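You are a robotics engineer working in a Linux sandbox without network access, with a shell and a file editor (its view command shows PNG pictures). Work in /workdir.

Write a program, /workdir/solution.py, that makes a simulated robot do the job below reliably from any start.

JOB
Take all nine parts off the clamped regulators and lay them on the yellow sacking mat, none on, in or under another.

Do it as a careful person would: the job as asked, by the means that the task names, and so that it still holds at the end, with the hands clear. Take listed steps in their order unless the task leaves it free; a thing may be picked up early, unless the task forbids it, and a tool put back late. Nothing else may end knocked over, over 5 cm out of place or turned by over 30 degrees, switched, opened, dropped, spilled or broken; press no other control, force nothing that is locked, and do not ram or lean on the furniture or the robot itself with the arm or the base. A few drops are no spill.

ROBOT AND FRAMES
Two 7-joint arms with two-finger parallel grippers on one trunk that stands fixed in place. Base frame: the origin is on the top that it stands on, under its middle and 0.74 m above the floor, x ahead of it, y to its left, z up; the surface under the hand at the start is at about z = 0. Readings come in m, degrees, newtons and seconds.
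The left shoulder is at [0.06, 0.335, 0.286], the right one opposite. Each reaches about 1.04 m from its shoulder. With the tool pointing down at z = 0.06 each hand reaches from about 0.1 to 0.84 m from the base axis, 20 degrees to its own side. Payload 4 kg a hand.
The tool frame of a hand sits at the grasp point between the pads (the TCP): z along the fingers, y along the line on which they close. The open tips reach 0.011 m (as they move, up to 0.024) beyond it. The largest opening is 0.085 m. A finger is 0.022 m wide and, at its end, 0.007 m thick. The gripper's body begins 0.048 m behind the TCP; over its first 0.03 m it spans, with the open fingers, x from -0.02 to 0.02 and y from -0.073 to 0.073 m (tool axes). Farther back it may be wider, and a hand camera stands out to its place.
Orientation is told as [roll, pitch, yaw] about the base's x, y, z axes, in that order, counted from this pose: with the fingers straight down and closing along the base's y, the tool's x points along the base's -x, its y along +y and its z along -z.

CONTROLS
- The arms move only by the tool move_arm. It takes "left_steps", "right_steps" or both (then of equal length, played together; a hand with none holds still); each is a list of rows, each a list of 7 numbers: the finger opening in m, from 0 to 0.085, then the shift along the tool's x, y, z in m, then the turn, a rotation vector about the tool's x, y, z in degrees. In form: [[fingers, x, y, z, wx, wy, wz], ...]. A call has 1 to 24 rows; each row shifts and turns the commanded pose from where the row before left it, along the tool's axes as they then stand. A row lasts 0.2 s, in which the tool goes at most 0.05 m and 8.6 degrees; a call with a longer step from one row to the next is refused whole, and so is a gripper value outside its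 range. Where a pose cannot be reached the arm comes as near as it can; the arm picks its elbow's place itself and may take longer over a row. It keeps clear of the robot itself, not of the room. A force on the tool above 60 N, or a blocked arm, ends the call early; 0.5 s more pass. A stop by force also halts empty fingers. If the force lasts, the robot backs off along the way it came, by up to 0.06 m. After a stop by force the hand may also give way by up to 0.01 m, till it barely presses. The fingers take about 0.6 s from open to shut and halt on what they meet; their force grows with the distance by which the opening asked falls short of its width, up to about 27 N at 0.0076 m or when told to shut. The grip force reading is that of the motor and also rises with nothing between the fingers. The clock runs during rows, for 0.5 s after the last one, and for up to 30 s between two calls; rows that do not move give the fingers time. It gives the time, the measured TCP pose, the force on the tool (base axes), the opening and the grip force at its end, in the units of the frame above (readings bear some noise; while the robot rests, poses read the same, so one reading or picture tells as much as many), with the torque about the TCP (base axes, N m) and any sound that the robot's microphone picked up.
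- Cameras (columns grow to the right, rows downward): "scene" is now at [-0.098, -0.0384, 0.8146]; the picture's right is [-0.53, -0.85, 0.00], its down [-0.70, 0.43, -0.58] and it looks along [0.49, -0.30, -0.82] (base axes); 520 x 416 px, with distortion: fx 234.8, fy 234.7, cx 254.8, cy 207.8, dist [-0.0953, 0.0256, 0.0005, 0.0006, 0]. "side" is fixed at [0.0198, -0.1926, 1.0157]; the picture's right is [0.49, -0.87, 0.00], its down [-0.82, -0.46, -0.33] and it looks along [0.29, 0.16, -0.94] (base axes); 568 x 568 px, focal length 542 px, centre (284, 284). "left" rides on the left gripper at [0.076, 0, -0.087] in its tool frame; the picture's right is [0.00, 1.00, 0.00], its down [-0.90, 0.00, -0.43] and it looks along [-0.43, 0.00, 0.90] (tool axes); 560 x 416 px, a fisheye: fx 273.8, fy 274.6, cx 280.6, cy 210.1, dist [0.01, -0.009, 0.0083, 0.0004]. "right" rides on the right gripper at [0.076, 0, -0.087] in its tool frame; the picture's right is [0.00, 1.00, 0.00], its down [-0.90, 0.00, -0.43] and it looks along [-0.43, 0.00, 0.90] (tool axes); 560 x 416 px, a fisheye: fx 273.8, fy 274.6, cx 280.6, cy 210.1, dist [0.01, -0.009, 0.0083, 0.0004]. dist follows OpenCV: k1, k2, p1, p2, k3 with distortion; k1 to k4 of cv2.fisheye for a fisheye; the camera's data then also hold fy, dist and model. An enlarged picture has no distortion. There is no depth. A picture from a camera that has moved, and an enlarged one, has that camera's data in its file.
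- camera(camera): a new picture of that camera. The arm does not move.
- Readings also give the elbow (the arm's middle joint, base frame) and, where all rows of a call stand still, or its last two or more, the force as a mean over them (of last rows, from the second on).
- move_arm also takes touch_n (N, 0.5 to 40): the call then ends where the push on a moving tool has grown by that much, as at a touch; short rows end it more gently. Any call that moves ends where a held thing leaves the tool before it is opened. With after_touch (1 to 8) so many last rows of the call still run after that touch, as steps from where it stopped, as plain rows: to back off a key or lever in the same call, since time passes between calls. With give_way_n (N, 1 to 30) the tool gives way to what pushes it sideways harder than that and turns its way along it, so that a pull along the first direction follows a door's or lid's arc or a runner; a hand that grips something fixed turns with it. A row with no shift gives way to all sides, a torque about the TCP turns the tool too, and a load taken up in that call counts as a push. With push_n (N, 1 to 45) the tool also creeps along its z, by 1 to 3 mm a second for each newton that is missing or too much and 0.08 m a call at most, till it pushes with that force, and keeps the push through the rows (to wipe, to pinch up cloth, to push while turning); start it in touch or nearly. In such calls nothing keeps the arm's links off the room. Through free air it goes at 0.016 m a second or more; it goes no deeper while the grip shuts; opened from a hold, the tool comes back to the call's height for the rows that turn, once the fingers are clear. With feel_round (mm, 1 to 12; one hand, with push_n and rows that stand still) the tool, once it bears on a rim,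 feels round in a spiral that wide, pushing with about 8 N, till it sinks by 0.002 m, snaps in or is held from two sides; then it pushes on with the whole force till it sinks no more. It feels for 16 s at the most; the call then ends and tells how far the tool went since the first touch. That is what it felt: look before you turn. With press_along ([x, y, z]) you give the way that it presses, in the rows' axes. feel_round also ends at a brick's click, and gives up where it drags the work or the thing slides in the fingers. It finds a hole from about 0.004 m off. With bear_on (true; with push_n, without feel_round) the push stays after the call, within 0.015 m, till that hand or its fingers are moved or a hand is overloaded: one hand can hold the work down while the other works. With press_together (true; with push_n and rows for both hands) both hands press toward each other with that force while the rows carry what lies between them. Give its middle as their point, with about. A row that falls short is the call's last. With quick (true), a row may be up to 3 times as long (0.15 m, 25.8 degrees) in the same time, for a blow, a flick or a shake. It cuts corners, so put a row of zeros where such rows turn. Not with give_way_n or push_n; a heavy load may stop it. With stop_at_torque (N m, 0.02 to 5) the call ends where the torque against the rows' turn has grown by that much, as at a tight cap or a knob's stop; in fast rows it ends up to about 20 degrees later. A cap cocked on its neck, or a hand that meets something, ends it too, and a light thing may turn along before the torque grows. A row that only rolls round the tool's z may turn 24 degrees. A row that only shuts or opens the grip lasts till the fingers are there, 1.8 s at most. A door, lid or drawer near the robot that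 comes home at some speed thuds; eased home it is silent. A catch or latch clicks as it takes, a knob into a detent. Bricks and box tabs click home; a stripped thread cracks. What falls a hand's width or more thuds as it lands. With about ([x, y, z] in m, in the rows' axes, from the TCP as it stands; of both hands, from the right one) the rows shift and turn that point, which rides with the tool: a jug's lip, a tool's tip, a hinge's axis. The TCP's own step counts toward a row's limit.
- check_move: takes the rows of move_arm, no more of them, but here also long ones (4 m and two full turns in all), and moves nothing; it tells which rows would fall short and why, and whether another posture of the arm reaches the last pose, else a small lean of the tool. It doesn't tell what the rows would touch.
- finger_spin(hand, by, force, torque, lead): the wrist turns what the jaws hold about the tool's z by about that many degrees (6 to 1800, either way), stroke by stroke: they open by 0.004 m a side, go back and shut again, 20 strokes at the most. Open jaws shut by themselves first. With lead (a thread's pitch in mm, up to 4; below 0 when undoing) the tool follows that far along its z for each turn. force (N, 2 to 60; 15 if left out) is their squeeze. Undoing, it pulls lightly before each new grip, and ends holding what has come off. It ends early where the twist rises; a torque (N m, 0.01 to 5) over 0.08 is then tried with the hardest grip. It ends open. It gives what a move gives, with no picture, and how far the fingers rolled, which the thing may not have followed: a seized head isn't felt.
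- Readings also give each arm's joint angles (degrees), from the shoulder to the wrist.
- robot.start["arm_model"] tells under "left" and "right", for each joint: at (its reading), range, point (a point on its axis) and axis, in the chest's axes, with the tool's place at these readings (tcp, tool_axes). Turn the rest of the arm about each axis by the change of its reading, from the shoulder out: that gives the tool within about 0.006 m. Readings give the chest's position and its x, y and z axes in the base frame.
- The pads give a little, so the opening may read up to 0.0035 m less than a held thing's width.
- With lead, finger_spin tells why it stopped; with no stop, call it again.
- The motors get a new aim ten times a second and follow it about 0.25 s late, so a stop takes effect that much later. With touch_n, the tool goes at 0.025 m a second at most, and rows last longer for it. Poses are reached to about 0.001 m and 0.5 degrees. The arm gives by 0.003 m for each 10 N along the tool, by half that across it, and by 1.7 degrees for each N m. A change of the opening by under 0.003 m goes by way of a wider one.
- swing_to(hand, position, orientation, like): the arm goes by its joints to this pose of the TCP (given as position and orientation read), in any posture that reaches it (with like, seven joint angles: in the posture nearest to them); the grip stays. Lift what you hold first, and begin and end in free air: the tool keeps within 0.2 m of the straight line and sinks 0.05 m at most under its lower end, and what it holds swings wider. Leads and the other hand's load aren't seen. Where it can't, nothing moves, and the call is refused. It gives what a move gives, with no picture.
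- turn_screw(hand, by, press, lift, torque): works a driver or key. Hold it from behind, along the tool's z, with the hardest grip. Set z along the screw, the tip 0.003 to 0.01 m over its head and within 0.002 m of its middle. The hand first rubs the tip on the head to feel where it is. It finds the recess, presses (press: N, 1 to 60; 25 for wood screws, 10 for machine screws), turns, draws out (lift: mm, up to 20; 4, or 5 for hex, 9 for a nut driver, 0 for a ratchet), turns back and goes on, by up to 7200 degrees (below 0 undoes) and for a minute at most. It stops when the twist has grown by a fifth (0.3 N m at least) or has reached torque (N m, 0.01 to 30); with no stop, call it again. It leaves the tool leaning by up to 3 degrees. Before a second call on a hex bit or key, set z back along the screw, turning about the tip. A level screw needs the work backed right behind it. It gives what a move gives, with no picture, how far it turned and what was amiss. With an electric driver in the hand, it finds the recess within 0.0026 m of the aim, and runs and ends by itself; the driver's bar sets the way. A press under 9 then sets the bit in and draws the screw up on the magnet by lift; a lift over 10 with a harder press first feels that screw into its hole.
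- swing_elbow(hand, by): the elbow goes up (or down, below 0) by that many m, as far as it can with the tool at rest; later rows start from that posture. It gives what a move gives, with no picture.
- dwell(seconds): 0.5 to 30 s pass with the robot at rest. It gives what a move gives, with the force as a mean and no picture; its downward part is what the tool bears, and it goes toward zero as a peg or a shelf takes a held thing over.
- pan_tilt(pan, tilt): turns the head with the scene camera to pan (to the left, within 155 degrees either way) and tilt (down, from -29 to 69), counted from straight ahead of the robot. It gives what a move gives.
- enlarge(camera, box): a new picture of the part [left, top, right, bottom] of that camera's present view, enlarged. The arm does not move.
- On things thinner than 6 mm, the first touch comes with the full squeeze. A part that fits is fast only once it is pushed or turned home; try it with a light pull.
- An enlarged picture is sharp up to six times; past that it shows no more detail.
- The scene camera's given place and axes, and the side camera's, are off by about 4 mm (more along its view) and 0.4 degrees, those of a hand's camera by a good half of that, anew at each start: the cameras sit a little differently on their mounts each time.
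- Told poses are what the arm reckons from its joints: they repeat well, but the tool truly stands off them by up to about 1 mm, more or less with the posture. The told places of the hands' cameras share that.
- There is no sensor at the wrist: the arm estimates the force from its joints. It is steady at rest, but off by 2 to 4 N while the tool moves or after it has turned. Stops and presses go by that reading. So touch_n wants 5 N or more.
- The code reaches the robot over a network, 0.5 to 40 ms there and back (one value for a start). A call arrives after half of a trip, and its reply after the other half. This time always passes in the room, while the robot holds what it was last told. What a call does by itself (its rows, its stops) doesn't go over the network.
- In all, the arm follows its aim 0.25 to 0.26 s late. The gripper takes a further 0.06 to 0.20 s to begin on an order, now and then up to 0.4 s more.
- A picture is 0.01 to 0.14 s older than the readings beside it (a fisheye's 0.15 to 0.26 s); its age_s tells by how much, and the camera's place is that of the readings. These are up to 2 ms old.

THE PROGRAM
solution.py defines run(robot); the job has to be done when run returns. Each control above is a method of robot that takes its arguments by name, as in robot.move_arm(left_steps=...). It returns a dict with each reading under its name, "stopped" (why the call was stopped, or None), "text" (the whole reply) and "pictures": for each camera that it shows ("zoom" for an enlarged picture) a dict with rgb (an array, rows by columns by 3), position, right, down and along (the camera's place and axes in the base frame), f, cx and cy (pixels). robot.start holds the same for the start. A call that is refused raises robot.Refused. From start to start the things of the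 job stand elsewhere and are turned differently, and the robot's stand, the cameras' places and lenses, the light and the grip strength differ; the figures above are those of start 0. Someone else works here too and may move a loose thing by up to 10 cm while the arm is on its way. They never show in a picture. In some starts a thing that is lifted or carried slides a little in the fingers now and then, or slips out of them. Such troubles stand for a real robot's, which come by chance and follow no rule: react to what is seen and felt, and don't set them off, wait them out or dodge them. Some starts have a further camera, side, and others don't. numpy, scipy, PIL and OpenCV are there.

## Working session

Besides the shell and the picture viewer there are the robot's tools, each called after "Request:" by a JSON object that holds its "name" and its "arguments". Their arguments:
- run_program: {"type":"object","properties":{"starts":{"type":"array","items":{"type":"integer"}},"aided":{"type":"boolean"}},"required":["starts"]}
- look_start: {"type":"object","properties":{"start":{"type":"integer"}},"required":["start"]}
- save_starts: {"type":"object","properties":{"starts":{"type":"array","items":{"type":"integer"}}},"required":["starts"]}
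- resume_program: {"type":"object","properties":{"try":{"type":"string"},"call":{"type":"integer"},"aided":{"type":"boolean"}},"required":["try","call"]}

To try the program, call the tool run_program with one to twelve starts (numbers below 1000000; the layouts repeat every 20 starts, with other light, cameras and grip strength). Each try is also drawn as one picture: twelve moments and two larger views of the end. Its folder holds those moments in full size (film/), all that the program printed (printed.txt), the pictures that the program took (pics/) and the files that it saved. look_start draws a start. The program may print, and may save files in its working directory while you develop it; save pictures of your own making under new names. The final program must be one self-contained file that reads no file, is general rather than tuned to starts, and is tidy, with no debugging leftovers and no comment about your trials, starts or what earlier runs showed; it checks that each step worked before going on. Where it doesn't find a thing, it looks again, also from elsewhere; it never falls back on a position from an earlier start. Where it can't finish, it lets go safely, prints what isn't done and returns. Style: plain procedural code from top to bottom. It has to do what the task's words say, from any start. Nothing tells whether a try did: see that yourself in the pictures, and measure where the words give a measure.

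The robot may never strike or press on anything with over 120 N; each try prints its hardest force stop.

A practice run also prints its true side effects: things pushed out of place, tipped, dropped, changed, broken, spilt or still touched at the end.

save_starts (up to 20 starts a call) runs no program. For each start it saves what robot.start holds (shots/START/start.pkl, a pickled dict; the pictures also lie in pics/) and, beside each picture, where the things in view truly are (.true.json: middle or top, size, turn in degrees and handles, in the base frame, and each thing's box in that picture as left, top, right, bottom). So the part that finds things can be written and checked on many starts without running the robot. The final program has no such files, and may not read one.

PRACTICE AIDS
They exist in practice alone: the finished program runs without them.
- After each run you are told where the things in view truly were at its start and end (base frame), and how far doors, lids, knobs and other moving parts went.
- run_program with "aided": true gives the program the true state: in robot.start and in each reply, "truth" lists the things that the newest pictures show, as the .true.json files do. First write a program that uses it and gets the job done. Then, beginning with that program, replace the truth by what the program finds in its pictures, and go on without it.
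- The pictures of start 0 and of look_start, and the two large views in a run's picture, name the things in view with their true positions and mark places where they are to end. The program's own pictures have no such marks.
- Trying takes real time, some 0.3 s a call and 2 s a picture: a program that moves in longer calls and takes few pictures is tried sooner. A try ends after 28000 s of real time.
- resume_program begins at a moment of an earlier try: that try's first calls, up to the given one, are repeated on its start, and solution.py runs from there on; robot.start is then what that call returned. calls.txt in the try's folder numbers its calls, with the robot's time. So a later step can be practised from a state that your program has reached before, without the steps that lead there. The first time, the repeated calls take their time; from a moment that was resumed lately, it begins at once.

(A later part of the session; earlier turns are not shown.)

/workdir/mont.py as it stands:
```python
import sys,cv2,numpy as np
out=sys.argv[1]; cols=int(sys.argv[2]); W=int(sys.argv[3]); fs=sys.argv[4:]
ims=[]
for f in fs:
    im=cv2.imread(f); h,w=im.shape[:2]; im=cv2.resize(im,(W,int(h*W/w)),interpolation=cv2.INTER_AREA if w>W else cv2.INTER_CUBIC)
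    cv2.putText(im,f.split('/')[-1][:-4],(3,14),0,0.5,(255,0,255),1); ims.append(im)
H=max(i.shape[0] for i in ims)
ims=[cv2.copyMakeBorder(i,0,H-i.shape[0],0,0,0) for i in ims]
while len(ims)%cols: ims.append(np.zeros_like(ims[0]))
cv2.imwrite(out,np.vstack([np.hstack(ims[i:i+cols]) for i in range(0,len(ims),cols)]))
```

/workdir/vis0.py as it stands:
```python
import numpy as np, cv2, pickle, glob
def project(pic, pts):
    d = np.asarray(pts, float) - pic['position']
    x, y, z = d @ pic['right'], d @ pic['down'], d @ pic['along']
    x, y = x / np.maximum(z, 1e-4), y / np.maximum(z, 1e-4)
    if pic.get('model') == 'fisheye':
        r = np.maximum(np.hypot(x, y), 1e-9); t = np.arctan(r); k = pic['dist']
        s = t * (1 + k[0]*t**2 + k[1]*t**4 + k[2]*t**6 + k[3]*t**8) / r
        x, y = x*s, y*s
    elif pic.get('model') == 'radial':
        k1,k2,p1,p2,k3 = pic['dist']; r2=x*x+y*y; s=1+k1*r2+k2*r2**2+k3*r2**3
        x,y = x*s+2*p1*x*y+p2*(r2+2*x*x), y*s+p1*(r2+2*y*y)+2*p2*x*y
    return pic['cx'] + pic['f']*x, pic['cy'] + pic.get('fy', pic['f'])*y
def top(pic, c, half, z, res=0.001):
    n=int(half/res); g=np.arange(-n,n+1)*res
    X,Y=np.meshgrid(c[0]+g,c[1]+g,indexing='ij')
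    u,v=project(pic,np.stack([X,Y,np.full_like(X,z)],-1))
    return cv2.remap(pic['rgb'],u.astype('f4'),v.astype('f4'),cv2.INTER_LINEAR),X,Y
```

```bash
cd /workdir; cat lay.py; python lay.py; ls runs/006_start5 | head -30; ls runs/006_start5/pics | head -60
```

```text
import json,pickle,glob
for i in range(20):
    s=pickle.load(open(f'shots/{i}/start.pkl','rb'))
    T={}
    for f in glob.glob(f'shots/{i}/pics/*.true.json'):
        for t in json.load(open(f))['things']:
            T[(t['name'],tuple(t.get('centre',t.get('top'))))]=t
    print('---',i,list(s['pictures']),s['left_position'],s['left_orientation'],s['right_position'],s['right_orientation'],s['head pan, tilt'],s['chest position'])
    for k,t in sorted(T.items()):
        print('   ',k[0],k[1],t['size'],t['yaw'],t.get('foot_top_z'))
--- 0 ['scene', 'right', 'left', 'side'] [0.4338, 0.1524, 0.3113] [0.0, 0.0, 0.0] [0.4496, -0.3056, 0.3244] [0.0, -0.1, 0.0] [-31.8, 54.8] [0.0, -0.0001, 0.2858]
    black dust plug (0.275, 0.015, 0.083) [0.032, 0.031, 0.029] -90.0 [0.068, 0.097]
    clamped regulators (0.275, 0.015, 0.04) [0.3, 0.09, 0.08] -90.0 [0.0, 0.08]
    cream neck collar (0.275, -0.083, 0.053) [0.048, 0.048, 0.014] -90.0 [0.046, 0.06]
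    cream neck collar (0.275, 0.015, 0.053) [0.048, 0.048, 0.014] -90.0 [0.046, 0.06]
    cream neck collar (0.275, 0.113, 0.053) [0.048, 0.048, 0.014] -90.0 [0.046, 0.06]
    red dust plug (0.275, -0.083, 0.083) [0.032, 0.031, 0.029] -90.0 [0.068, 0.097]
    red dust plug (0.275, 0.113, 0.083) [0.032, 0.031, 0.029] -90.0 [0.068, 0.097]
    stripping chart (0.603, -0.069, 0.132) [0.42, 0.188, 0.263] -97.0 [0.0, 0.263]
    white lock ring (0.275, -0.083, 0.069) [0.041, 0.041, 0.016] -90.0 [0.061, 0.077]
    white lock ring (0.275, 0.015, 0.069) [0.041, 0.041, 0.016] -90.0 [0.061, 0.077]
    white lock ring (0.275, 0.113, 0.069) [0.041, 0.041, 0.016] -90.0 [0.061, 0.077]
    yellow sacking mat (0.335, -0.31, 0.0) [0.276, 0.256] -90.0 None
--- 1 ['scene', 'right', 'left', 'side'] [0.3968, 0.2322, 0.3608] [0.0, 0.1, -0.1] [0.367, -0.0816, 0.3769] [0.0, 0.0, 0.0] [-5.3, 61.3] [0.0001, 0.0002, 0.2859]
    black dust plug (0.275, 0.115, 0.083) [0.032, 0.031, 0.029] -90.0 [0.068, 0.097]
    clamped regulators (0.275, 0.115, 0.04) [0.3, 0.09, 0.08] -90.0 [0.0, 0.08]
    cream neck collar (0.275, 0.017, 0.053) [0.048, 0.048, 0.014] -90.0 [0.046, 0.06]
    cream neck collar (0.275, 0.115, 0.053) [0.048, 0.048, 0.014] -90.0 [0.046, 0.06]
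    cream neck collar (0.275, 0.213, 0.053) [0.048, 0.048, 0.014] -90.0 [0.046, 0.06]
    red dust plug (0.275, 0.017, 0.083) [0.032, 0.031, 0.029] -90.0 [0.068, 0.097]
    red dust plug (0.275, 0.213, 0.083) [0.032, 0.031, 0.029] -90.0 [0.068, 0.097]
    stripping chart (0.572, 0.044, 0.132) [0.42, 0.188, 0.263] -101.0 [0.0, 0.263]
    white lock ring (0.275, 0.017, 0.069) [0.041, 0.041, 0.016] -90.0 [0.061, 0.077]
    white lock ring (0.275, 0.115, 0.069) [0.041, 0.041, 0.016] -90.0 [0.061, 0.077]
    white lock ring (0.275, 0.213, 0.069) [0.041, 0.041, 0.016] -90.0 [0.061, 0.077]
    yellow sacking mat (0.335, -0.21, 0.0) [0.276, 0.256] -90.0 None
--- 2 ['scene', 'right', 'left', 'side'] [0.3363, 0.1681, 0.3715] [0.0, 0.0, 0.0] [0.3549, -0.1235, 0.3792] [0.1, 0.1, -0.2] [-25.5, 68.8] [0.0002, 0.0001, 0.2858]
    black dust plug (0.275, 0.065, 0.083) [0.032, 0.031, 0.029] -90.0 [0.068, 0.097]
    clamped regulators (0.275, 0.065, 0.04) [0.3, 0.09, 0.08] -90.0 [0.0, 0.08]
    cream neck collar (0.275, -0.033, 0.053) [0.048, 0.048, 0.014] -90.0 [0.046, 0.06]
    cream neck collar (0.275, 0.065, 0.053) [0.048, 0.048, 0.014] -90.0 [0.046, 0.06]
    cream neck collar (0.275, 0.163, 0.053) [0.048, 0.048, 0.014] -90.0 [0.046, 0.06]
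    red dust plug (0.275, -0.033, 0.083) [0.032, 0.031, 0.029] -90.0 [0.068, 0.097]
    red dust plug (0.275, 0.163, 0.083) [0.032, 0.031, 0.029] -90.0 [0.068, 0.097]
    stripping chart (0.572, -0.01, 0.132) [0.42, 0.188, 0.263] -100.0 [0.0, 0.263]
    white lock ring (0.275, -0.033, 0.069) [0.041, 0.041, 0.016] -90.0 [0.061, 0.077]
    white lock ring (0.275, 0.065, 0.069) [0.041, 0.041, 0.016] -90.0 [0.061, 0.077]
    white lock ring (0.275, 0.163, 0.069) [0.041, 0.041, 0.016] -90.0 [0.061, 0.077]
    yellow sacking mat (0.335, -0.26, 0.0) [0.276, 0.256] -90.0 None
--- 3 ['scene', 'right', 'left', 'side'] [0.5273, 0.4408, 0.2805] [0.0, 0.0, -0.2] [0.3654, -0.0911, 0.3829] [0.1, -0.1, -0.3] [-1.9, 65.0] [0.0, 0.0001, 0.2856]
    black dust plug (0.225, 0.115, 0.083) [0.032, 0.031, 0.029] -90.0 [0.068, 0.097]
    clamped regulators (0.225, 0.115, 0.04) [0.3, 0.09, 0.08] -90.0 [0.0, 0.08]
    cream neck collar (0.225, 0.017, 0.053) [0.048, 0.048, 0.014] -90.0 [0.046, 0.06]
    cream neck collar (0.225, 0.115, 0.053) [0.048, 0.048, 0.014] -90.0 [0.046, 0.06]
    cream neck collar (0.225, 0.213, 0.053) [0.048, 0.048, 0.014] -90.0 [0.046, 0.06]
    red dust plug (0.225, 0.017, 0.083) [0.032, 0.031, 0.029] -90.0 [0.068, 0.097]
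    red dust plug (0.225, 0.213, 0.083) [0.032, 0.031, 0.029] -90.0 [0.068, 0.097]
    stripping chart (0.52, 0.041, 0.132) [0.42, 0.188, 0.263] -80.0 [0.0, 0.263]
    white lock ring (0.225, 0.017, 0.069) [0.041, 0.041, 0.016] -90.0 [0.061, 0.077]
    white lock ring (0.225, 0.115, 0.069) [0.041, 0.041, 0.016] -90.0 [0.061, 0.077]
    white lock ring (0.225, 0.213, 0.069) [0.041, 0.041, 0.016] -90.0 [0.061, 0.077]
    yellow sacking mat (0.285, -0.21, 0.0) [0.276, 0.256] -90.0 None
--- 4 ['scene', 'right', 'left', 'side'] [0.3532, 0.4713, 0.3632] [0.0, 0.0, 0.0] [0.3759, 0.018, 0.313] [0.0, 0.0, -0.1] [-6.6, 63.9] [0.0001, -0.0001, 0.2859]
    black dust plug (0.225, 0.165, 0.083) [0.032, 0.031, 0.029] -90.0 [0.068, 0.097]
    clamped regulators (0.225, 0.165, 0.04) [0.3, 0.09, 0.08] -90.0 [0.0, 0.08]
    cream neck collar (0.225, 0.067, 0.053) [0.048, 0.048, 0.014] -90.0 [0.046, 0.06]
    cream neck collar (0.225, 0.165, 0.053) [0.048, 0.048, 0.014] -90.0 [0.046, 0.06]
    cream neck collar (0.225, 0.263, 0.053) [0.048, 0.048, 0.014] -90.0 [0.046, 0.06]
    red dust plug (0.225, 0.067, 0.083) [0.032, 0.031, 0.029] -90.0 [0.068, 0.097]
    red dust plug (0.225, 0.263, 0.083) [0.032, 0.031, 0.029] -90.0 [0.068, 0.097]
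    stripping chart (0.518, 0.09, 0.132) [0.42, 0.188, 0.263] -94.0 [0.0, 0.263]
    white lock ring (0.225, 0.067, 0.069) [0.041, 0.041, 0.016] -90.0 [0.061, 0.077]
    white lock ring (0.225, 0.165, 0.069) [0.041, 0.041, 0.016] -90.0 [0.061, 0.077]
    white lock ring (0.225, 0.263, 0.069) [0.041, 0.041, 0.016] -90.0 [0.061, 0.077]
    yellow sacking mat (0.285, -0.16, 0.0) [0.276, 0.256] -90.0 None
--- 5 ['scene', 'right', 'left', 'side'] [0.374, 0.2683, 0.3153] [0.0, -0.1, 0.0] [0.3718, -0.0552, 0.3134] [0.0, 0.0, 0.0] [-12.0, 60.7] [-0.0, -0.0001, 0.2858]
    black dust plug (0.275, 0.115, 0.083) [0.032, 0.031, 0.029] -90.0 [0.068, 0.097]
    clamped regulators (0.275, 0.115, 0.04) [0.3, 0.09, 0.08] -90.0 [0.0, 0.08]
    cream neck collar (0.275, 0.017, 0.053) [0.048, 0.048, 0.014] -90.0 [0.046, 0.06]
    cream neck collar (0.275, 0.115, 0.053) [0.048, 0.048, 0.014] -90.0 [0.046, 0.06]
    cream neck collar (0.275, 0.213, 0.053) [0.048, 0.048, 0.014] -90.0 [0.046, 0.06]
    red dust plug (0.275, 0.017, 0.083) [0.032, 0.031, 0.029] -90.0 [0.068, 0.097]
    red dust plug (0.275, 0.213, 0.083) [0.032, 0.031, 0.029] -90.0 [0.068, 0.097]
    stripping chart (0.589, 0.048, 0.132) [0.42, 0.188, 0.263] -91.0 [0.0, 0.263]
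    white lock ring (0.275, 0.017, 0.069) [0.041, 0.041, 0.016] -90.0 [0.061, 0.077]
    white lock ring (0.275, 0.115, 0.069) [0.041, 0.041, 0.016] -90.0 [0.061, 0.077]
    white lock ring (0.275, 0.213, 0.069) [0.041, 0.041, 0.016] -90.0 [0.061, 0.077]
    yellow sacking mat (0.335, -0.21, 0.0) [0.276, 0.256] -90.0 None
--- 6 ['scene', 'right', 'left', 'side'] [0.4489, 0.3062, 0.2751] [0.0, 0.0, 0.1] [0.3642, -0.0938, 0.3825] [0.0, 0.0, 0.0] [9.2, 68.8] [-0.0, 0.0002, 0.2859]
    black dust plug (0.275, 0.115, 0.083) [0.032, 0.031, 0.029] -90.0 [0.068, 0.097]
    clamped regulators (0.275, 0.115, 0.04) [0.3, 0.09, 0.08] -90.0 [0.0, 0.08]
    cream neck collar (0.275, 0.017, 0.053) [0.048, 0.048, 0.014] -90.0 [0.046, 0.06]
    cream neck collar (0.275, 0.115, 0.053) [0.048, 0.048, 0.014] -90.0 [0.046, 0.06]
    cream neck collar (0.275, 0.213, 0.053) [0.048, 0.048, 0.014] -90.0 [0.046, 0.06]
    red dust plug (0.275, 0.017, 0.083) [0.032, 0.031, 0.029] -90.0 [0.068, 0.097]
    red dust plug (0.275, 0.213, 0.083) [0.032, 0.031, 0.029] -90.0 [0.068, 0.097]
    stripping chart (0.584, 0.036, 0.132) [0.42, 0.188, 0.263] -88.0 [0.0, 0.263]
    white lock ring (0.275, 0.017, 0.069) [0.041, 0.041, 0.016] -90.0 [0.061, 0.077]
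    white lock ring (0.275, 0.115, 0.069) [0.041, 0.041, 0.016] -90.0 [0.061, 0.077]
    white lock ring (0.275, 0.213, 0.069) [0.041, 0.041, 0.016] -90.0 [0.061, 0.077]
    yellow sacking mat (0.335, -0.21, 0.0) [0.276, 0.256] -90.0 None
--- 7 ['scene', 'right', 'left', 'side'] [0.3547, 0.2928, 0.3796] [0.1, 0.0, 0.2] [0.3737, -0.0372, 0.3751] [0.1, 0.0, 0.0] [-17.5, 66.0] [0.0002, 0.0, 0.2859]
    black dust plug (0.275, 0.115, 0.083) [0.032, 0.031, 0.029] -90.0 [0.068, 0.097]
    clamped regulators (0.275, 0.115, 0.04) [0.3, 0.09, 0.08] -90.0 [0.0, 0.08]
    cream neck collar (0.275, 0.017, 0.053) [0.048, 0.048, 0.014] -90.0 [0.046, 0.06]
    cream neck collar (0.275, 0.115, 0.053) [0.048, 0.048, 0.014] -90.0 [0.046, 0.06]
    cream neck collar (0.275, 0.213, 0.053) [0.048, 0.048, 0.014] -90.0 [0.046, 0.06]
    red dust plug (0.275, 0.017, 0.083) [0.032, 0.031, 0.029] -90.0 [0.068, 0.097]
    red dust plug (0.275, 0.213, 0.083) [0.032, 0.031, 0.029] -90.0 [0.068, 0.097]
    stripping chart (0.576, 0.04, 0.132) [0.42, 0.188, 0.263] -93.0 [0.0, 0.263]
    white lock ring (0.275, 0.017, 0.069) [0.041, 0.041, 0.016] -90.0 [0.061, 0.077]
    white lock ring (0.275, 0.115, 0.069) [0.041, 0.041, 0.016] -90.0 [0.061, 0.077]
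    white lock ring (0.275, 0.213, 0.069) [0.041, 0.041, 0.016] -90.0 [0.061, 0.077]
    yellow sacking mat (0.335, -0.21, 0.0) [0.276, 0.256] -90.0 None
--- 8 ['scene', 'right', 'left', 'side'] [0.4846, 0.246, 0.3048] [-0.1, -0.1, 0.0] [0.4136, -0.2017, 0.3324] [0.0, -0.1, -0.1] [-18.1, 56.9] [0.0001, 0.0001, 0.2859]
    black dust plug (0.225, 0.065, 0.083) [0.032, 0.031, 0.029] -90.0 [0.068, 0.097]
    clamped regulators (0.225, 0.065, 0.04) [0.3, 0.09, 0.08] -90.0 [0.0, 0.08]
    cream neck collar (0.225, -0.033, 0.053) [0.048, 0.048, 0.014] -90.0 [0.046, 0.06]
    cream neck collar (0.225, 0.065, 0.053) [0.048, 0.048, 0.014] -90.0 [0.046, 0.06]
    cream neck collar (0.225, 0.163, 0.053) [0.048, 0.048, 0.014] -90.0 [0.046, 0.06]
    red dust plug (0.225, -0.033, 0.083) [0.032, 0.031, 0.029] -90.0 [0.068, 0.097]
    red dust plug (0.225, 0.163, 0.083) [0.032, 0.031, 0.029] -90.0 [0.068, 0.097]
    stripping chart (0.542, -0.029, 0.132) [0.42, 0.188, 0.263] -89.0 [0.0, 0.263]
    white lock ring (0.225, -0.033, 0.069) [0.041, 0.041, 0.016] -90.0 [0.061, 0.077]
    white lock ring (0.225, 0.065, 0.069) [0.041, 0.041, 0.016] -90.0 [0.061, 0.077]
    white lock ring (0.225, 0.163, 0.069) [0.041, 0.041, 0.016] -90.0 [0.061, 0.077]
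    yellow sacking mat (0.285, -0.26, 0.0) [0.276, 0.256] -90.0 None
--- 9 ['scene', 'right', 'left', 'side'] [0.5219, 0.3883, 0.3117] [-0.1, -0.1, 0.0] [0.4505, -0.0929, 0.2811] [0.0, -0.1, -0.1] [-1.7, 62.2] [0.0002, -0.0, 0.2859]
    black dust plug (0.275, 0.115, 0.083) [0.032, 0.031, 0.029] -90.0 [0.068, 0.097]
    clamped regulators (0.275, 0.115, 0.04) [0.3, 0.09, 0.08] -90.0 [0.0, 0.08]
    cream neck collar (0.275, 0.017, 0.053) [0.048, 0.048, 0.014] -90.0 [0.046, 0.06]
    cream neck collar (0.275, 0.115, 0.053) [0.048, 0.048, 0.014] -90.0 [0.046, 0.06]
    cream neck collar (0.275, 0.213, 0.053) [0.048, 0.048, 0.014] -90.0 [0.046, 0.06]
    red dust plug (0.275, 0.017, 0.083) [0.032, 0.031, 0.029] -90.0 [0.068, 0.097]
    red dust plug (0.275, 0.213, 0.083) [0.032, 0.031, 0.029] -90.0 [0.068, 0.097]
    stripping chart (0.595, 0.016, 0.132) [0.42, 0.188, 0.263] -82.0 [0.0, 0.263]
    white lock ring (0.275, 0.017, 0.069) [0.041, 0.041, 0.016] -90.0 [0.061, 0.077]
    white lock ring (0.275, 0.115, 0.069) [0.041, 0.041, 0.016] -90.0 [0.061, 0.077]
    white lock ring (0.275, 0.213, 0.069) [0.041, 0.041, 0.016] -90.0 [0.061, 0.077]
    yellow sacking mat (0.335, -0.21, 0.0) [0.276, 0.256] -90.0 None
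--- 10 ['scene', 'right', 'left', 'side'] [0.4743, 0.2642, 0.3241] [0.1, -0.1, -0.1] [0.3618, -0.1044, 0.374] [-0.1, 0.0, -0.2] [-2.4, 68.8] [-0.0, 0.0001, 0.2857]
    black dust plug (0.225, 0.065, 0.083) [0.032, 0.031, 0.029] -90.0 [0.068, 0.097]
    clamped regulators (0.225, 0.065, 0.04) [0.3, 0.09, 0.08] -90.0 [0.0, 0.08]
    cream neck collar (0.225, -0.033, 0.053) [0.048, 0.048, 0.014] -90.0 [0.046, 0.06]
    cream neck collar (0.225, 0.065, 0.053) [0.048, 0.048, 0.014] -90.0 [0.046, 0.06]
    cream neck collar (0.225, 0.163, 0.053) [0.048, 0.048, 0.014] -90.0 [0.046, 0.06]
    red dust plug (0.225, -0.033, 0.083) [0.032, 0.031, 0.029] -90.0 [0.068, 0.097]
    red dust plug (0.225, 0.163, 0.083) [0.032, 0.031, 0.029] -90.0 [0.068, 0.097]
    stripping chart (0.526, 0.041, 0.132) [0.42, 0.188, 0.263] -92.0 [0.0, 0.263]
    white lock ring (0.225, -0.033, 0.069) [0.041, 0.041, 0.016] -90.0 [0.061, 0.077]
    white lock ring (0.225, 0.065, 0.069) [0.041, 0.041, 0.016] -90.0 [0.061, 0.077]
    white lock ring (0.225, 0.163, 0.069) [0.041, 0.041, 0.016] -90.0 [0.061, 0.077]
    yellow sacking mat (0.285, -0.26, 0.0) [0.276, 0.256] -90.0 None
--- 11 ['scene', 'right', 'left', 'side'] [0.4773, 0.391, 0.3548] [0.1, 0.0, 0.0] [0.368, -0.0795, 0.3338] [0.0, 0.0, -0.2] [-15.7, 65.7] [0.0001, 0.0001, 0.2856]
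    black dust plug (0.275, 0.115, 0.083) [0.032, 0.031, 0.029] -90.0 [0.068, 0.097]
    clamped regulators (0.275, 0.115, 0.04) [0.3, 0.09, 0.08] -90.0 [0.0, 0.08]
    cream neck collar (0.275, 0.017, 0.053) [0.048, 0.048, 0.014] -90.0 [0.046, 0.06]
    cream neck collar (0.275, 0.115, 0.053) [0.048, 0.048, 0.014] -90.0 [0.046, 0.06]
    cream neck collar (0.275, 0.213, 0.053) [0.048, 0.048, 0.014] -90.0 [0.046, 0.06]
    red dust plug (0.275, 0.017, 0.083) [0.032, 0.031, 0.029] -90.0 [0.068, 0.097]
    red dust plug (0.275, 0.213, 0.083) [0.032, 0.031, 0.029] -90.0 [0.068, 0.097]
    stripping chart (0.613, 0.024, 0.132) [0.42, 0.188, 0.263] -86.0 [0.0, 0.263]
    white lock ring (0.275, 0.017, 0.069) [0.041, 0.041, 0.016] -90.0 [0.061, 0.077]
    white lock ring (0.275, 0.115, 0.069) [0.041, 0.041, 0.016] -90.0 [0.061, 0.077]
    white lock ring (0.275, 0.213, 0.069) [0.041, 0.041, 0.016] -90.0 [0.061, 0.077]
    yellow sacking mat (0.335, -0.21, 0.0) [0.276, 0.256] -90.0 None
--- 12 ['scene', 'right', 'left', 'side'] [0.3889, 0.2445, 0.3306] [0.0, 0.0, -0.2] [0.3753, -0.0301, 0.2881] [0.0, 0.0, 0.0] [-5.1, 64.0] [0.0, 0.0, 0.2858]
    black dust plug (0.225, 0.115, 0.083) [0.032, 0.031, 0.029] -90.0 [0.068, 0.097]
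    clamped regulators (0.225, 0.115, 0.04) [0.3, 0.09, 0.08] -90.0 [0.0, 0.08]
    cream neck collar (0.225, 0.017, 0.053) [0.048, 0.048, 0.014] -90.0 [0.046, 0.06]
    cream neck collar (0.225, 0.115, 0.053) [0.048, 0.048, 0.014] -90.0 [0.046, 0.06]
    cream neck collar (0.225, 0.213, 0.053) [0.048, 0.048, 0.014] -90.0 [0.046, 0.06]
    red dust plug (0.225, 0.017, 0.083) [0.032, 0.031, 0.029] -90.0 [0.068, 0.097]
    red dust plug (0.225, 0.213, 0.083) [0.032, 0.031, 0.029] -90.0 [0.068, 0.097]
    stripping chart (0.523, 0.069, 0.132) [0.42, 0.188, 0.263] -97.0 [0.0, 0.263]
    white lock ring (0.225, 0.017, 0.069) [0.041, 0.041, 0.016] -90.0 [0.061, 0.077]
    white lock ring (0.225, 0.115, 0.069) [0.041, 0.041, 0.016] -90.0 [0.061, 0.077]
    white lock ring (0.225, 0.213, 0.069) [0.041, 0.041, 0.016] -90.0 [0.061, 0.077]
    yellow sacking mat (0.285, -0.21, 0.0) [0.276, 0.256] -90.0 None
--- 13 ['scene', 'right', 'left', 'side'] [0.4861, 0.5248, 0.3298] [0.1, -0.1, -0.1] [0.3762, 0.0096, 0.3395] [0.0, 0.0, 0.0] [-3.9, 61.6] [-0.0001, 0.0001, 0.2857]
    black dust plug (0.275, 0.165, 0.083) [0.032, 0.031, 0.029] -90.0 [0.068, 0.097]
    clamped regulators (0.275, 0.165, 0.04) [0.3, 0.09, 0.08] -90.0 [0.0, 0.08]
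    cream neck collar (0.275, 0.067, 0.053) [0.048, 0.048, 0.014] -90.0 [0.046, 0.06]
    cream neck collar (0.275, 0.165, 0.053) [0.048, 0.048, 0.014] -90.0 [0.046, 0.06]
    cream neck collar (0.275, 0.263, 0.053) [0.048, 0.048, 0.014] -90.0 [0.046, 0.06]
    red dust plug (0.275, 0.067, 0.083) [0.032, 0.031, 0.029] -90.0 [0.068, 0.097]
    red dust plug (0.275, 0.263, 0.083) [0.032, 0.031, 0.029] -90.0 [0.068, 0.097]
    stripping chart (0.606, 0.082, 0.132) [0.42, 0.188, 0.263] -86.0 [0.0, 0.263]
    white lock ring (0.275, 0.067, 0.069) [0.041, 0.041, 0.016] -90.0 [0.061, 0.077]
    white lock ring (0.275, 0.165, 0.069) [0.041, 0.041, 0.016] -90.0 [0.061, 0.077]
    white lock ring (0.275, 0.263, 0.069) [0.041, 0.041, 0.016] -90.0 [0.061, 0.077]
    yellow sacking mat (0.335, -0.16, 0.0) [0.276, 0.256] -90.0 None
--- 14 ['scene', 'right', 'left', 'side'] [0.4715, 0.2704, 0.338] [0.0, -0.1, 0.0] [0.4512, -0.0922, 0.2761] [0.0, 0.0, -0.2] [1.2, 60.8] [-0.0, 0.0, 0.2858]
    black dust plug (0.275, 0.115, 0.083) [0.032, 0.031, 0.029] -90.0 [0.068, 0.097]
    clamped regulators (0.275, 0.115, 0.04) [0.3, 0.09, 0.08] -90.0 [0.0, 0.08]
    cream neck collar (0.275, 0.017, 0.053) [0.048, 0.048, 0.014] -90.0 [0.046, 0.06]
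    cream neck collar (0.275, 0.115, 0.053) [0.048, 0.048, 0.014] -90.0 [0.046, 0.06]
    cream neck collar (0.275, 0.213, 0.053) [0.048, 0.048, 0.014] -90.0 [0.046, 0.06]
    red dust plug (0.275, 0.017, 0.083) [0.032, 0.031, 0.029] -90.0 [0.068, 0.097]
    red dust plug (0.275, 0.213, 0.083) [0.032, 0.031, 0.029] -90.0 [0.068, 0.097]
    stripping chart (0.597, 0.076, 0.132) [0.42, 0.188, 0.263] -90.0 [0.0, 0.263]
    white lock ring (0.275, 0.017, 0.069) [0.041, 0.041, 0.016] -90.0 [0.061, 0.077]
    white lock ring (0.275, 0.115, 0.069) [0.041, 0.041, 0.016] -90.0 [0.061, 0.077]
    white lock ring (0.275, 0.213, 0.069) [0.041, 0.041, 0.016] -90.0 [0.061, 0.077]
    yellow sacking mat (0.335, -0.21, 0.0) [0.276, 0.256] -90.0 None
--- 15 ['scene', 'right', 'left', 'side'] [0.4696, 0.273, 0.3504] [0.0, 0.0, 0.0] [0.3657, -0.0888, 0.3549] [0.0, 0.0, 0.0] [-7.8, 61.5] [0.0001, -0.0001, 0.2857]
    black dust plug (0.275, 0.115, 0.083) [0.032, 0.031, 0.029] -90.0 [0.068, 0.097]
    clamped regulators (0.275, 0.115, 0.04) [0.3, 0.09, 0.08] -90.0 [0.0, 0.08]
    cream neck collar (0.275, 0.017, 0.053) [0.048, 0.048, 0.014] -90.0 [0.046, 0.06]
    cream neck collar (0.275, 0.115, 0.053) [0.048, 0.048, 0.014] -90.0 [0.046, 0.06]
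    cream neck collar (0.275, 0.213, 0.053) [0.048, 0.048, 0.014] -90.0 [0.046, 0.06]
    red dust plug (0.275, 0.017, 0.083) [0.032, 0.031, 0.029] -90.0 [0.068, 0.097]
    red dust plug (0.275, 0.213, 0.083) [0.032, 0.031, 0.029] -90.0 [0.068, 0.097]
    stripping chart (0.619, 0.062, 0.132) [0.42, 0.188, 0.263] -90.0 [0.0, 0.263]
    white lock ring (0.275, 0.017, 0.069) [0.041, 0.041, 0.016] -90.0 [0.061, 0.077]
    white lock ring (0.275, 0.115, 0.069) [0.041, 0.041, 0.016] -90.0 [0.061, 0.077]
    white lock ring (0.275, 0.213, 0.069) [0.041, 0.041, 0.016] -90.0 [0.061, 0.077]
    yellow sacking mat (0.335, -0.21, 0.0) [0.276, 0.256] -90.0 None
--- 16 ['scene', 'right', 'left', 'side'] [0.3643, 0.092, 0.3516] [0.0, -0.1, -0.1] [0.389, -0.2453, 0.3693] [0.0, -0.1, -0.1] [-22.3, 61.0] [0.0001, -0.0001, 0.2857]
    black dust plug (0.275, 0.015, 0.083) [0.032, 0.031, 0.029] -90.0 [0.068, 0.097]
    clamped regulators (0.275, 0.015, 0.04) [0.3, 0.09, 0.08] -90.0 [0.0, 0.08]
    cream neck collar (0.275, -0.083, 0.053) [0.048, 0.048, 0.014] -90.0 [0.046, 0.06]
    cream neck collar (0.275, 0.015, 0.053) [0.048, 0.048, 0.014] -90.0 [0.046, 0.06]
    cream neck collar (0.275, 0.113, 0.053) [0.048, 0.048, 0.014] -90.0 [0.046, 0.06]
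    red dust plug (0.275, -0.083, 0.083) [0.032, 0.031, 0.029] -90.0 [0.068, 0.097]
    red dust plug (0.275, 0.113, 0.083) [0.032, 0.031, 0.029] -90.0 [0.068, 0.097]
    stripping chart (0.596, -0.078, 0.132) [0.42, 0.188, 0.263] -90.0 [0.0, 0.263]
    white lock ring (0.275, -0.083, 0.069) [0.041, 0.041, 0.016] -90.0 [0.061, 0.077]
    white lock ring (0.275, 0.015, 0.069) [0.041, 0.041, 0.016] -90.0 [0.061, 0.077]
    white lock ring (0.275, 0.113, 0.069) [0.041, 0.041, 0.016] -90.0 [0.061, 0.077]
    yellow sacking mat (0.335, -0.31, 0.0) [0.276, 0.256] -90.0 None
--- 17 ['scene', 'right', 'left', 'side'] [0.5093, 0.3647, 0.2889] [-0.1, 0.1, 0.0] [0.3658, -0.0885, 0.3591] [0.0, 0.0, 0.0] [-24.2, 67.6] [0.0001, 0.0, 0.2858]
    black dust plug (0.225, 0.115, 0.083) [0.032, 0.031, 0.029] -90.0 [0.068, 0.097]
    clamped regulators (0.225, 0.115, 0.04) [0.3, 0.09, 0.08] -90.0 [0.0, 0.08]
    cream neck collar (0.225, 0.017, 0.053) [0.048, 0.048, 0.014] -90.0 [0.046, 0.06]
    cream neck collar (0.225, 0.115, 0.053) [0.048, 0.048, 0.014] -90.0 [0.046, 0.06]
    cream neck collar (0.225, 0.213, 0.053) [0.048, 0.048, 0.014] -90.0 [0.046, 0.06]
    red dust plug (0.225, 0.017, 0.083) [0.032, 0.031, 0.029] -90.0 [0.068, 0.097]
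    red dust plug (0.225, 0.213, 0.083) [0.032, 0.031, 0.029] -90.0 [0.068, 0.097]
    stripping chart (0.524, 0.08, 0.132) [0.42, 0.188, 0.263] -102.0 [0.0, 0.263]
    white lock ring (0.225, 0.017, 0.069) [0.041, 0.041, 0.016] -90.0 [0.061, 0.077]
    white lock ring (0.225, 0.115, 0.069) [0.041, 0.041, 0.016] -90.0 [0.061, 0.077]
    white lock ring (0.225, 0.213, 0.069) [0.041, 0.041, 0.016] -90.0 [0.061, 0.077]
    yellow sacking mat (0.285, -0.21, 0.0) [0.276, 0.256] -90.0 None
--- 18 ['scene', 'right', 'left', 'side'] [0.4394, 0.3203, 0.2801] [0.0, -0.1, 0.1] [0.3625, -0.1, 0.3767] [0.0, 0.0, 0.0] [-20.1, 64.1] [-0.0, -0.0001, 0.2858]
    black dust plug (0.275, 0.115, 0.083) [0.032, 0.031, 0.029] -90.0 [0.068, 0.097]
    clamped regulators (0.275, 0.115, 0.04) [0.3, 0.09, 0.08] -90.0 [0.0, 0.08]
    cream neck collar (0.275, 0.017, 0.053) [0.048, 0.048, 0.014] -90.0 [0.046, 0.06]
    cream neck collar (0.275, 0.115, 0.053) [0.048, 0.048, 0.014] -90.0 [0.046, 0.06]
    cream neck collar (0.275, 0.213, 0.053) [0.048, 0.048, 0.014] -90.0 [0.046, 0.06]
    red dust plug (0.275, 0.017, 0.083) [0.032, 0.031, 0.029] -90.0 [0.068, 0.097]
    red dust plug (0.275, 0.213, 0.083) [0.032, 0.031, 0.029] -90.0 [0.068, 0.097]
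    stripping chart (0.613, 0.09, 0.132) [0.42, 0.188, 0.263] -95.0 [0.0, 0.263]
    white lock ring (0.275, 0.017, 0.069) [0.041, 0.041, 0.016] -90.0 [0.061, 0.077]
    white lock ring (0.275, 0.115, 0.069) [0.041, 0.041, 0.016] -90.0 [0.061, 0.077]
    white lock ring (0.275, 0.213, 0.069) [0.041, 0.041, 0.016] -90.0 [0.061, 0.077]
    yellow sacking mat (0.335, -0.21, 0.0) [0.276, 0.256] -90.0 None
--- 19 ['scene', 'right', 'left', 'side'] [0.4994, 0.4442, 0.2984] [0.0, 0.0, -0.1] [0.3743, -0.0336, 0.3368] [0.0, 0.0, -0.1] [-10.5, 67.9] [0.0, 0.0001, 0.2858]
    black dust plug (0.225, 0.115, 0.083) [0.032, 0.031, 0.029] -90.0 [0.068, 0.097]
    clamped regulators (0.225, 0.115, 0.04) [0.3, 0.09, 0.08] -90.0 [0.0, 0.08]
    cream neck collar (0.225, 0.017, 0.053) [0.048, 0.048, 0.014] -90.0 [0.046, 0.06]
    cream neck collar (0.225, 0.115, 0.053) [0.048, 0.048, 0.014] -90.0 [0.046, 0.06]
    cream neck collar (0.225, 0.213, 0.053) [0.048, 0.048, 0.014] -90.0 [0.046, 0.06]
    red dust plug (0.225, 0.017, 0.083) [0.032, 0.031, 0.029] -90.0 [0.068, 0.097]
    red dust plug (0.225, 0.213, 0.083) [0.032, 0.031, 0.029] -90.0 [0.068, 0.097]
    stripping chart (0.528, 0.073, 0.132) [0.42, 0.188, 0.263] -89.0 [0.0, 0.263]
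    white lock ring (0.225, 0.017, 0.069) [0.041, 0.041, 0.016] -90.0 [0.061, 0.077]
    white lock ring (0.225, 0.115, 0.069) [0.041, 0.041, 0.016] -90.0 [0.061, 0.077]
    white lock ring (0.225, 0.213, 0.069) [0.041, 0.041, 0.016] -90.0 [0.061, 0.077]
    yellow sacking mat (0.285, -0.21, 0.0) [0.276, 0.256] -90.0 None
calls.txt
film
film.png
pics
pics.pkl
printed.txt
solution.py
000_left.json
000_left.png
000_right.json
000_right.png
000_scene.json
000_scene.png
000_side.json
000_side.png
004_right.json
004_right.png
007_right.json
007_right.png
009_right.json
009_right.png
011_right.json
011_right.png
013_right.json
013_right.png
016_right.json
016_right.png
018_right.json
018_right.png
033_right.json
033_right.png
039_right.json
039_right.png
053_right.json
053_right.png
059_right.json
059_right.png
071_right.json
071_right.png
074_right.json
074_right.png
076_right.json
076_right.png
077_scene.json
077_scene.png
079_right.json
079_right.png
081_right.json
081_right.png
096_right.json
096_right.png
102_right.json
102_right.png
116_right.json
116_right.png
122_right.json
122_right.png
136_right.json
136_right.png
141_right.json
141_right.png
143_right.json
143_right.png
155_right.json
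155_right.png
160_right.json
160_right.png
```

```bash
cd /workdir; cd runs/006_start5/pics; python ../../../mont.py ../../../tmp/a.png 3 560 004_right.png 007_right.png 011_right.png 076_right.png 141_right.png 160_right.png; cd /workdir; python mont.py tmp/b.png 2 700 runs/006_start5/pics/077_scene.png runs/006_start5/pics/000_side.png
```

```text
(no output)
```

View /workdir/tmp/a.png

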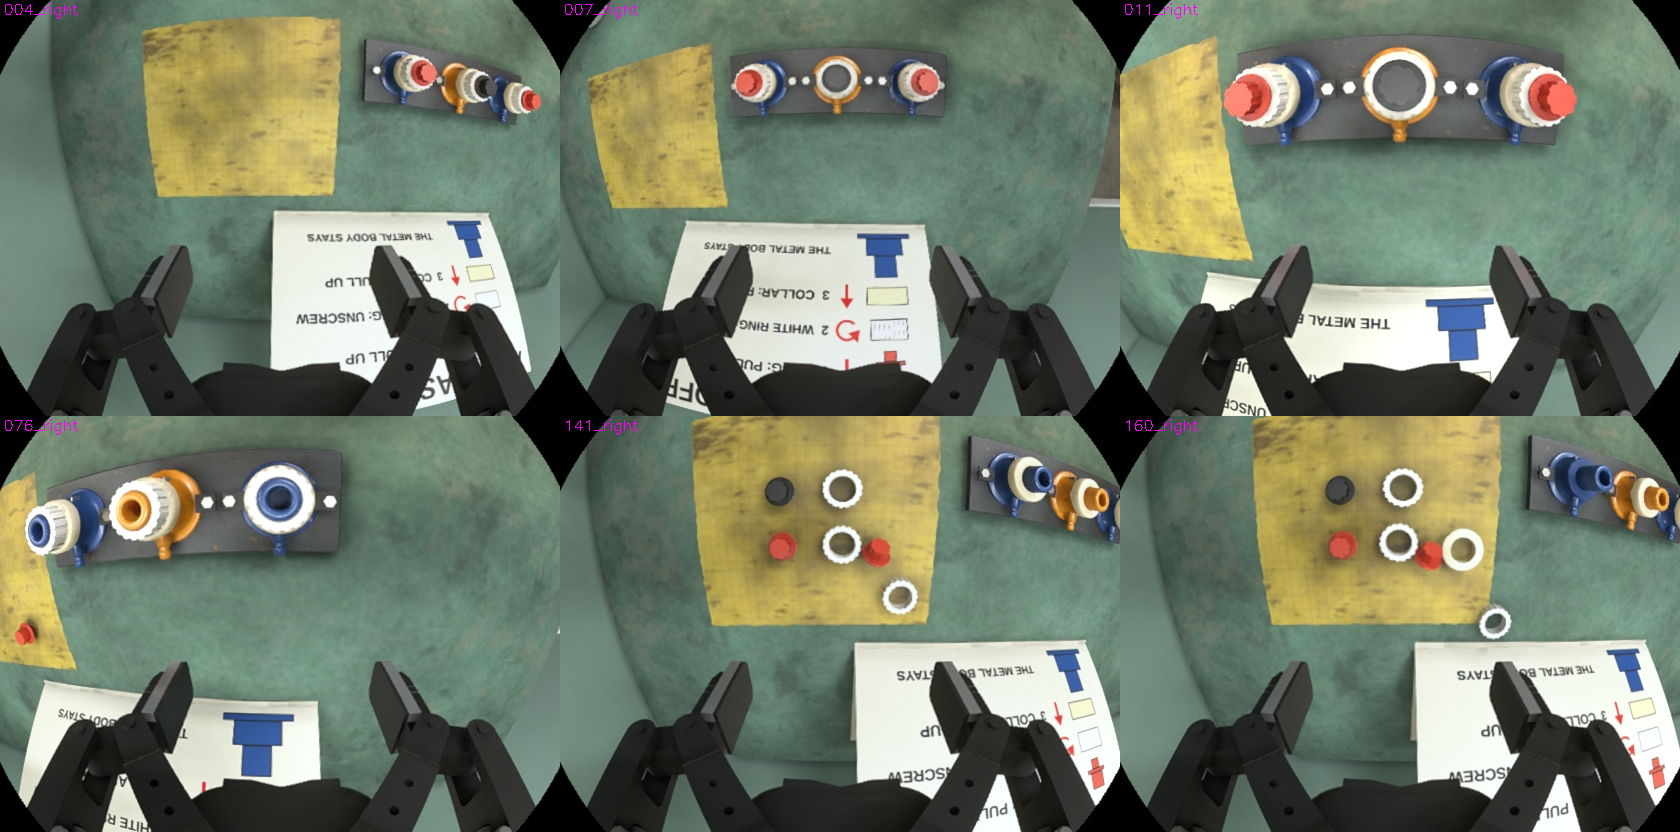

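View /workdir/tmp/b.png

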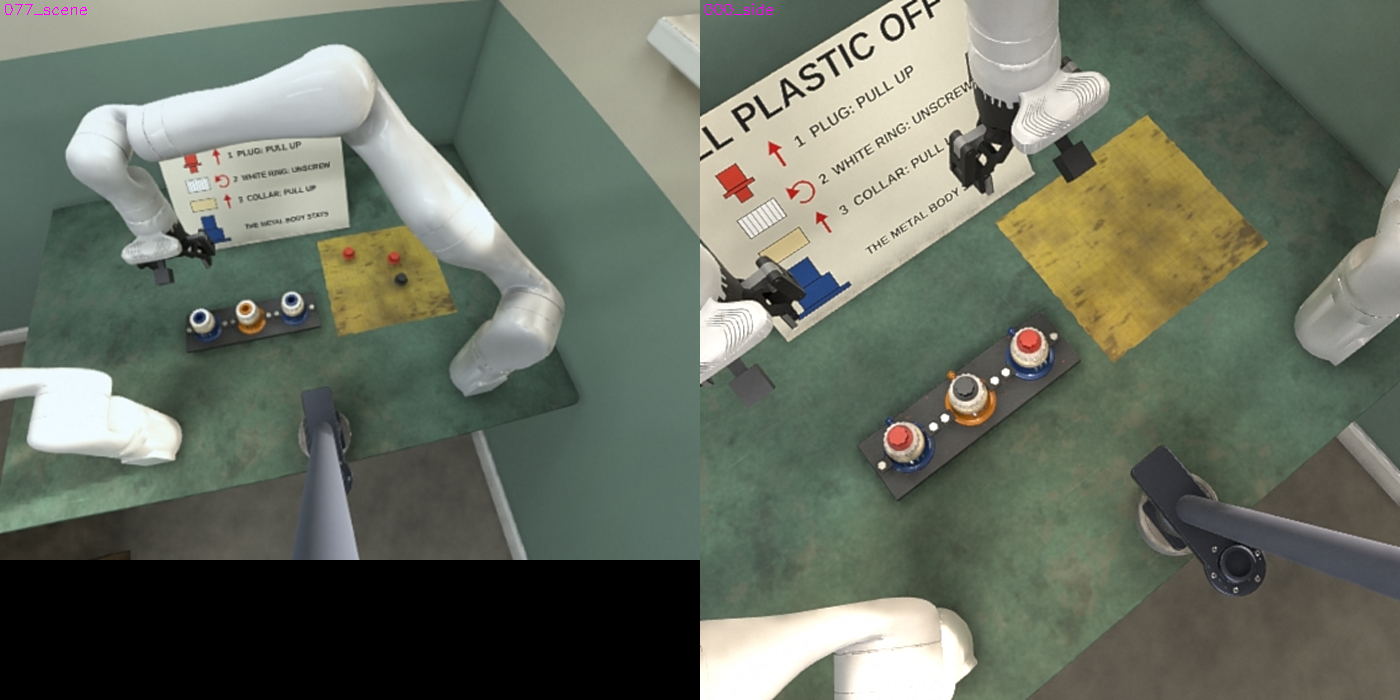

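```bash
cd /workdir; python - <<'E'
import pickle,numpy as np,cv2
from vis0 import *
s=pickle.load(open('shots/0/start.pkl','rb'))
m=s['arm_model']['right']
print(type(m), m.keys() if hasattr(m,'keys') else '')
print(str(m)[:1500])
P=pickle.load(open('runs/006_start5/pics.pkl','rb'))
print([p[0] for p in P])
tag,pic,T,*_=[p for p in P if p[0]=='row'][-1]
print({k:v for k,v in pic.items() if k!='rgb'})
im,X,Y=top(pic,(0.275,0.115),0.17,0.012,0.0004)
im=im[250:600]
tag,pic2,T,*_=[p for p in P if p[0]=='mat'][-1]
cv2.imwrite('tmp/a.png',cv2.resize(im[...,::-1],None,fx=2,fy=2))
E
grep -h -o "E \[[^]]*\]" runs/006_start{8,2,5}/printed.txt | awk -F'[][,]' '{print $3}' | sort -n | head -3; ls runs/002_start0/pics runs/003_start0/pics | grep png | head -40 | tr '\n' ' '
```

```text
<class 'dict'> dict_keys(['at', 'range', 'point', 'axis', 'slides', 'tcp', 'tool_axes'])
{'at': [-47.15, 31.75, -82.81, 89.04, 31.64, 86.95, 143.8], 'range': [[-175.0, 175.0], [-126.0, 126.0], [-175.0, 175.0], [2.0, 145.0], [-175.0, 175.0], [-117.0, 117.0], [-175.0, 175.0]], 'point': [[0.06, -0.33, -0.1283], [0.0561, -0.3337, 0.0], [0.1267, -0.4192, 0.1789], [0.1989, -0.4958, 0.3612], [0.3637, -0.3684, 0.3537], [0.449, -0.3057, 0.3482], [0.4493, -0.3057, 0.1808]], 'axis': [[0.0, 0.0, 1.0], [0.7332, 0.68, 0.0], [-0.3579, 0.3858, -0.8503], [-0.4819, 0.7037, 0.5221], [-0.8057, -0.5901, 0.0517], [-0.591, 0.8067, -0.0021], [-0.0025, 0.0008, 1.0]], 'slides': [False, False, False, False, False, False, False], 'tcp': [0.4497, -0.3058, 0.0387], 'tool_axes': [[-1.0, -0.0004, -0.0025], [-0.0004, 1.0, -0.0008], [0.0025, -0.0008, -1.0]]}
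['survey0', 'survey1', 'reg0', 'reg0', 'reg0', 'reg-90', 'reg180', 'held', 'mat', 'held', 'mat', 'lost0', 'lost1', 'lost2', 'mat', 'row', 'held', 'mat', 'held', 'mat', 'held', 'mat', 'row', 'held', 'mat', 'held', 'mat', 'held', 'mat', 'row']
{'position': array([0.2742, 0.1139, 0.3072]), 'right': array([ 3.e-04,  1.e+00, -6.e-04]), 'down': array([ 0.9022, -0.    ,  0.4313]), 'along': array([ 4.313e-01, -7.000e-04, -9.022e-01]), 'f': 273.8, 'cx': 280.6, 'cy': 210.1, 'fy': 274.6, 'dist': array([ 0.01  , -0.009 ,  0.0083,  0.0004]), 'model': 'fisheye', 'age_s': 0.193}
 -0.4701
 -0.455
 -0.455
000_left.png 000_right.png 000_scene.png 000_side.png 001_zoom.png 005_right.png 007_right.png 008_zoom.png 013_right.png 014_zoom.png 000_left.png 000_right.png 000_scene.png 000_side.png 008_right.png 021_right.png 024_right.png 031_right.png 033_zoom.png 040_right.png 043_right.png 046_right.png 049_right.png 
```

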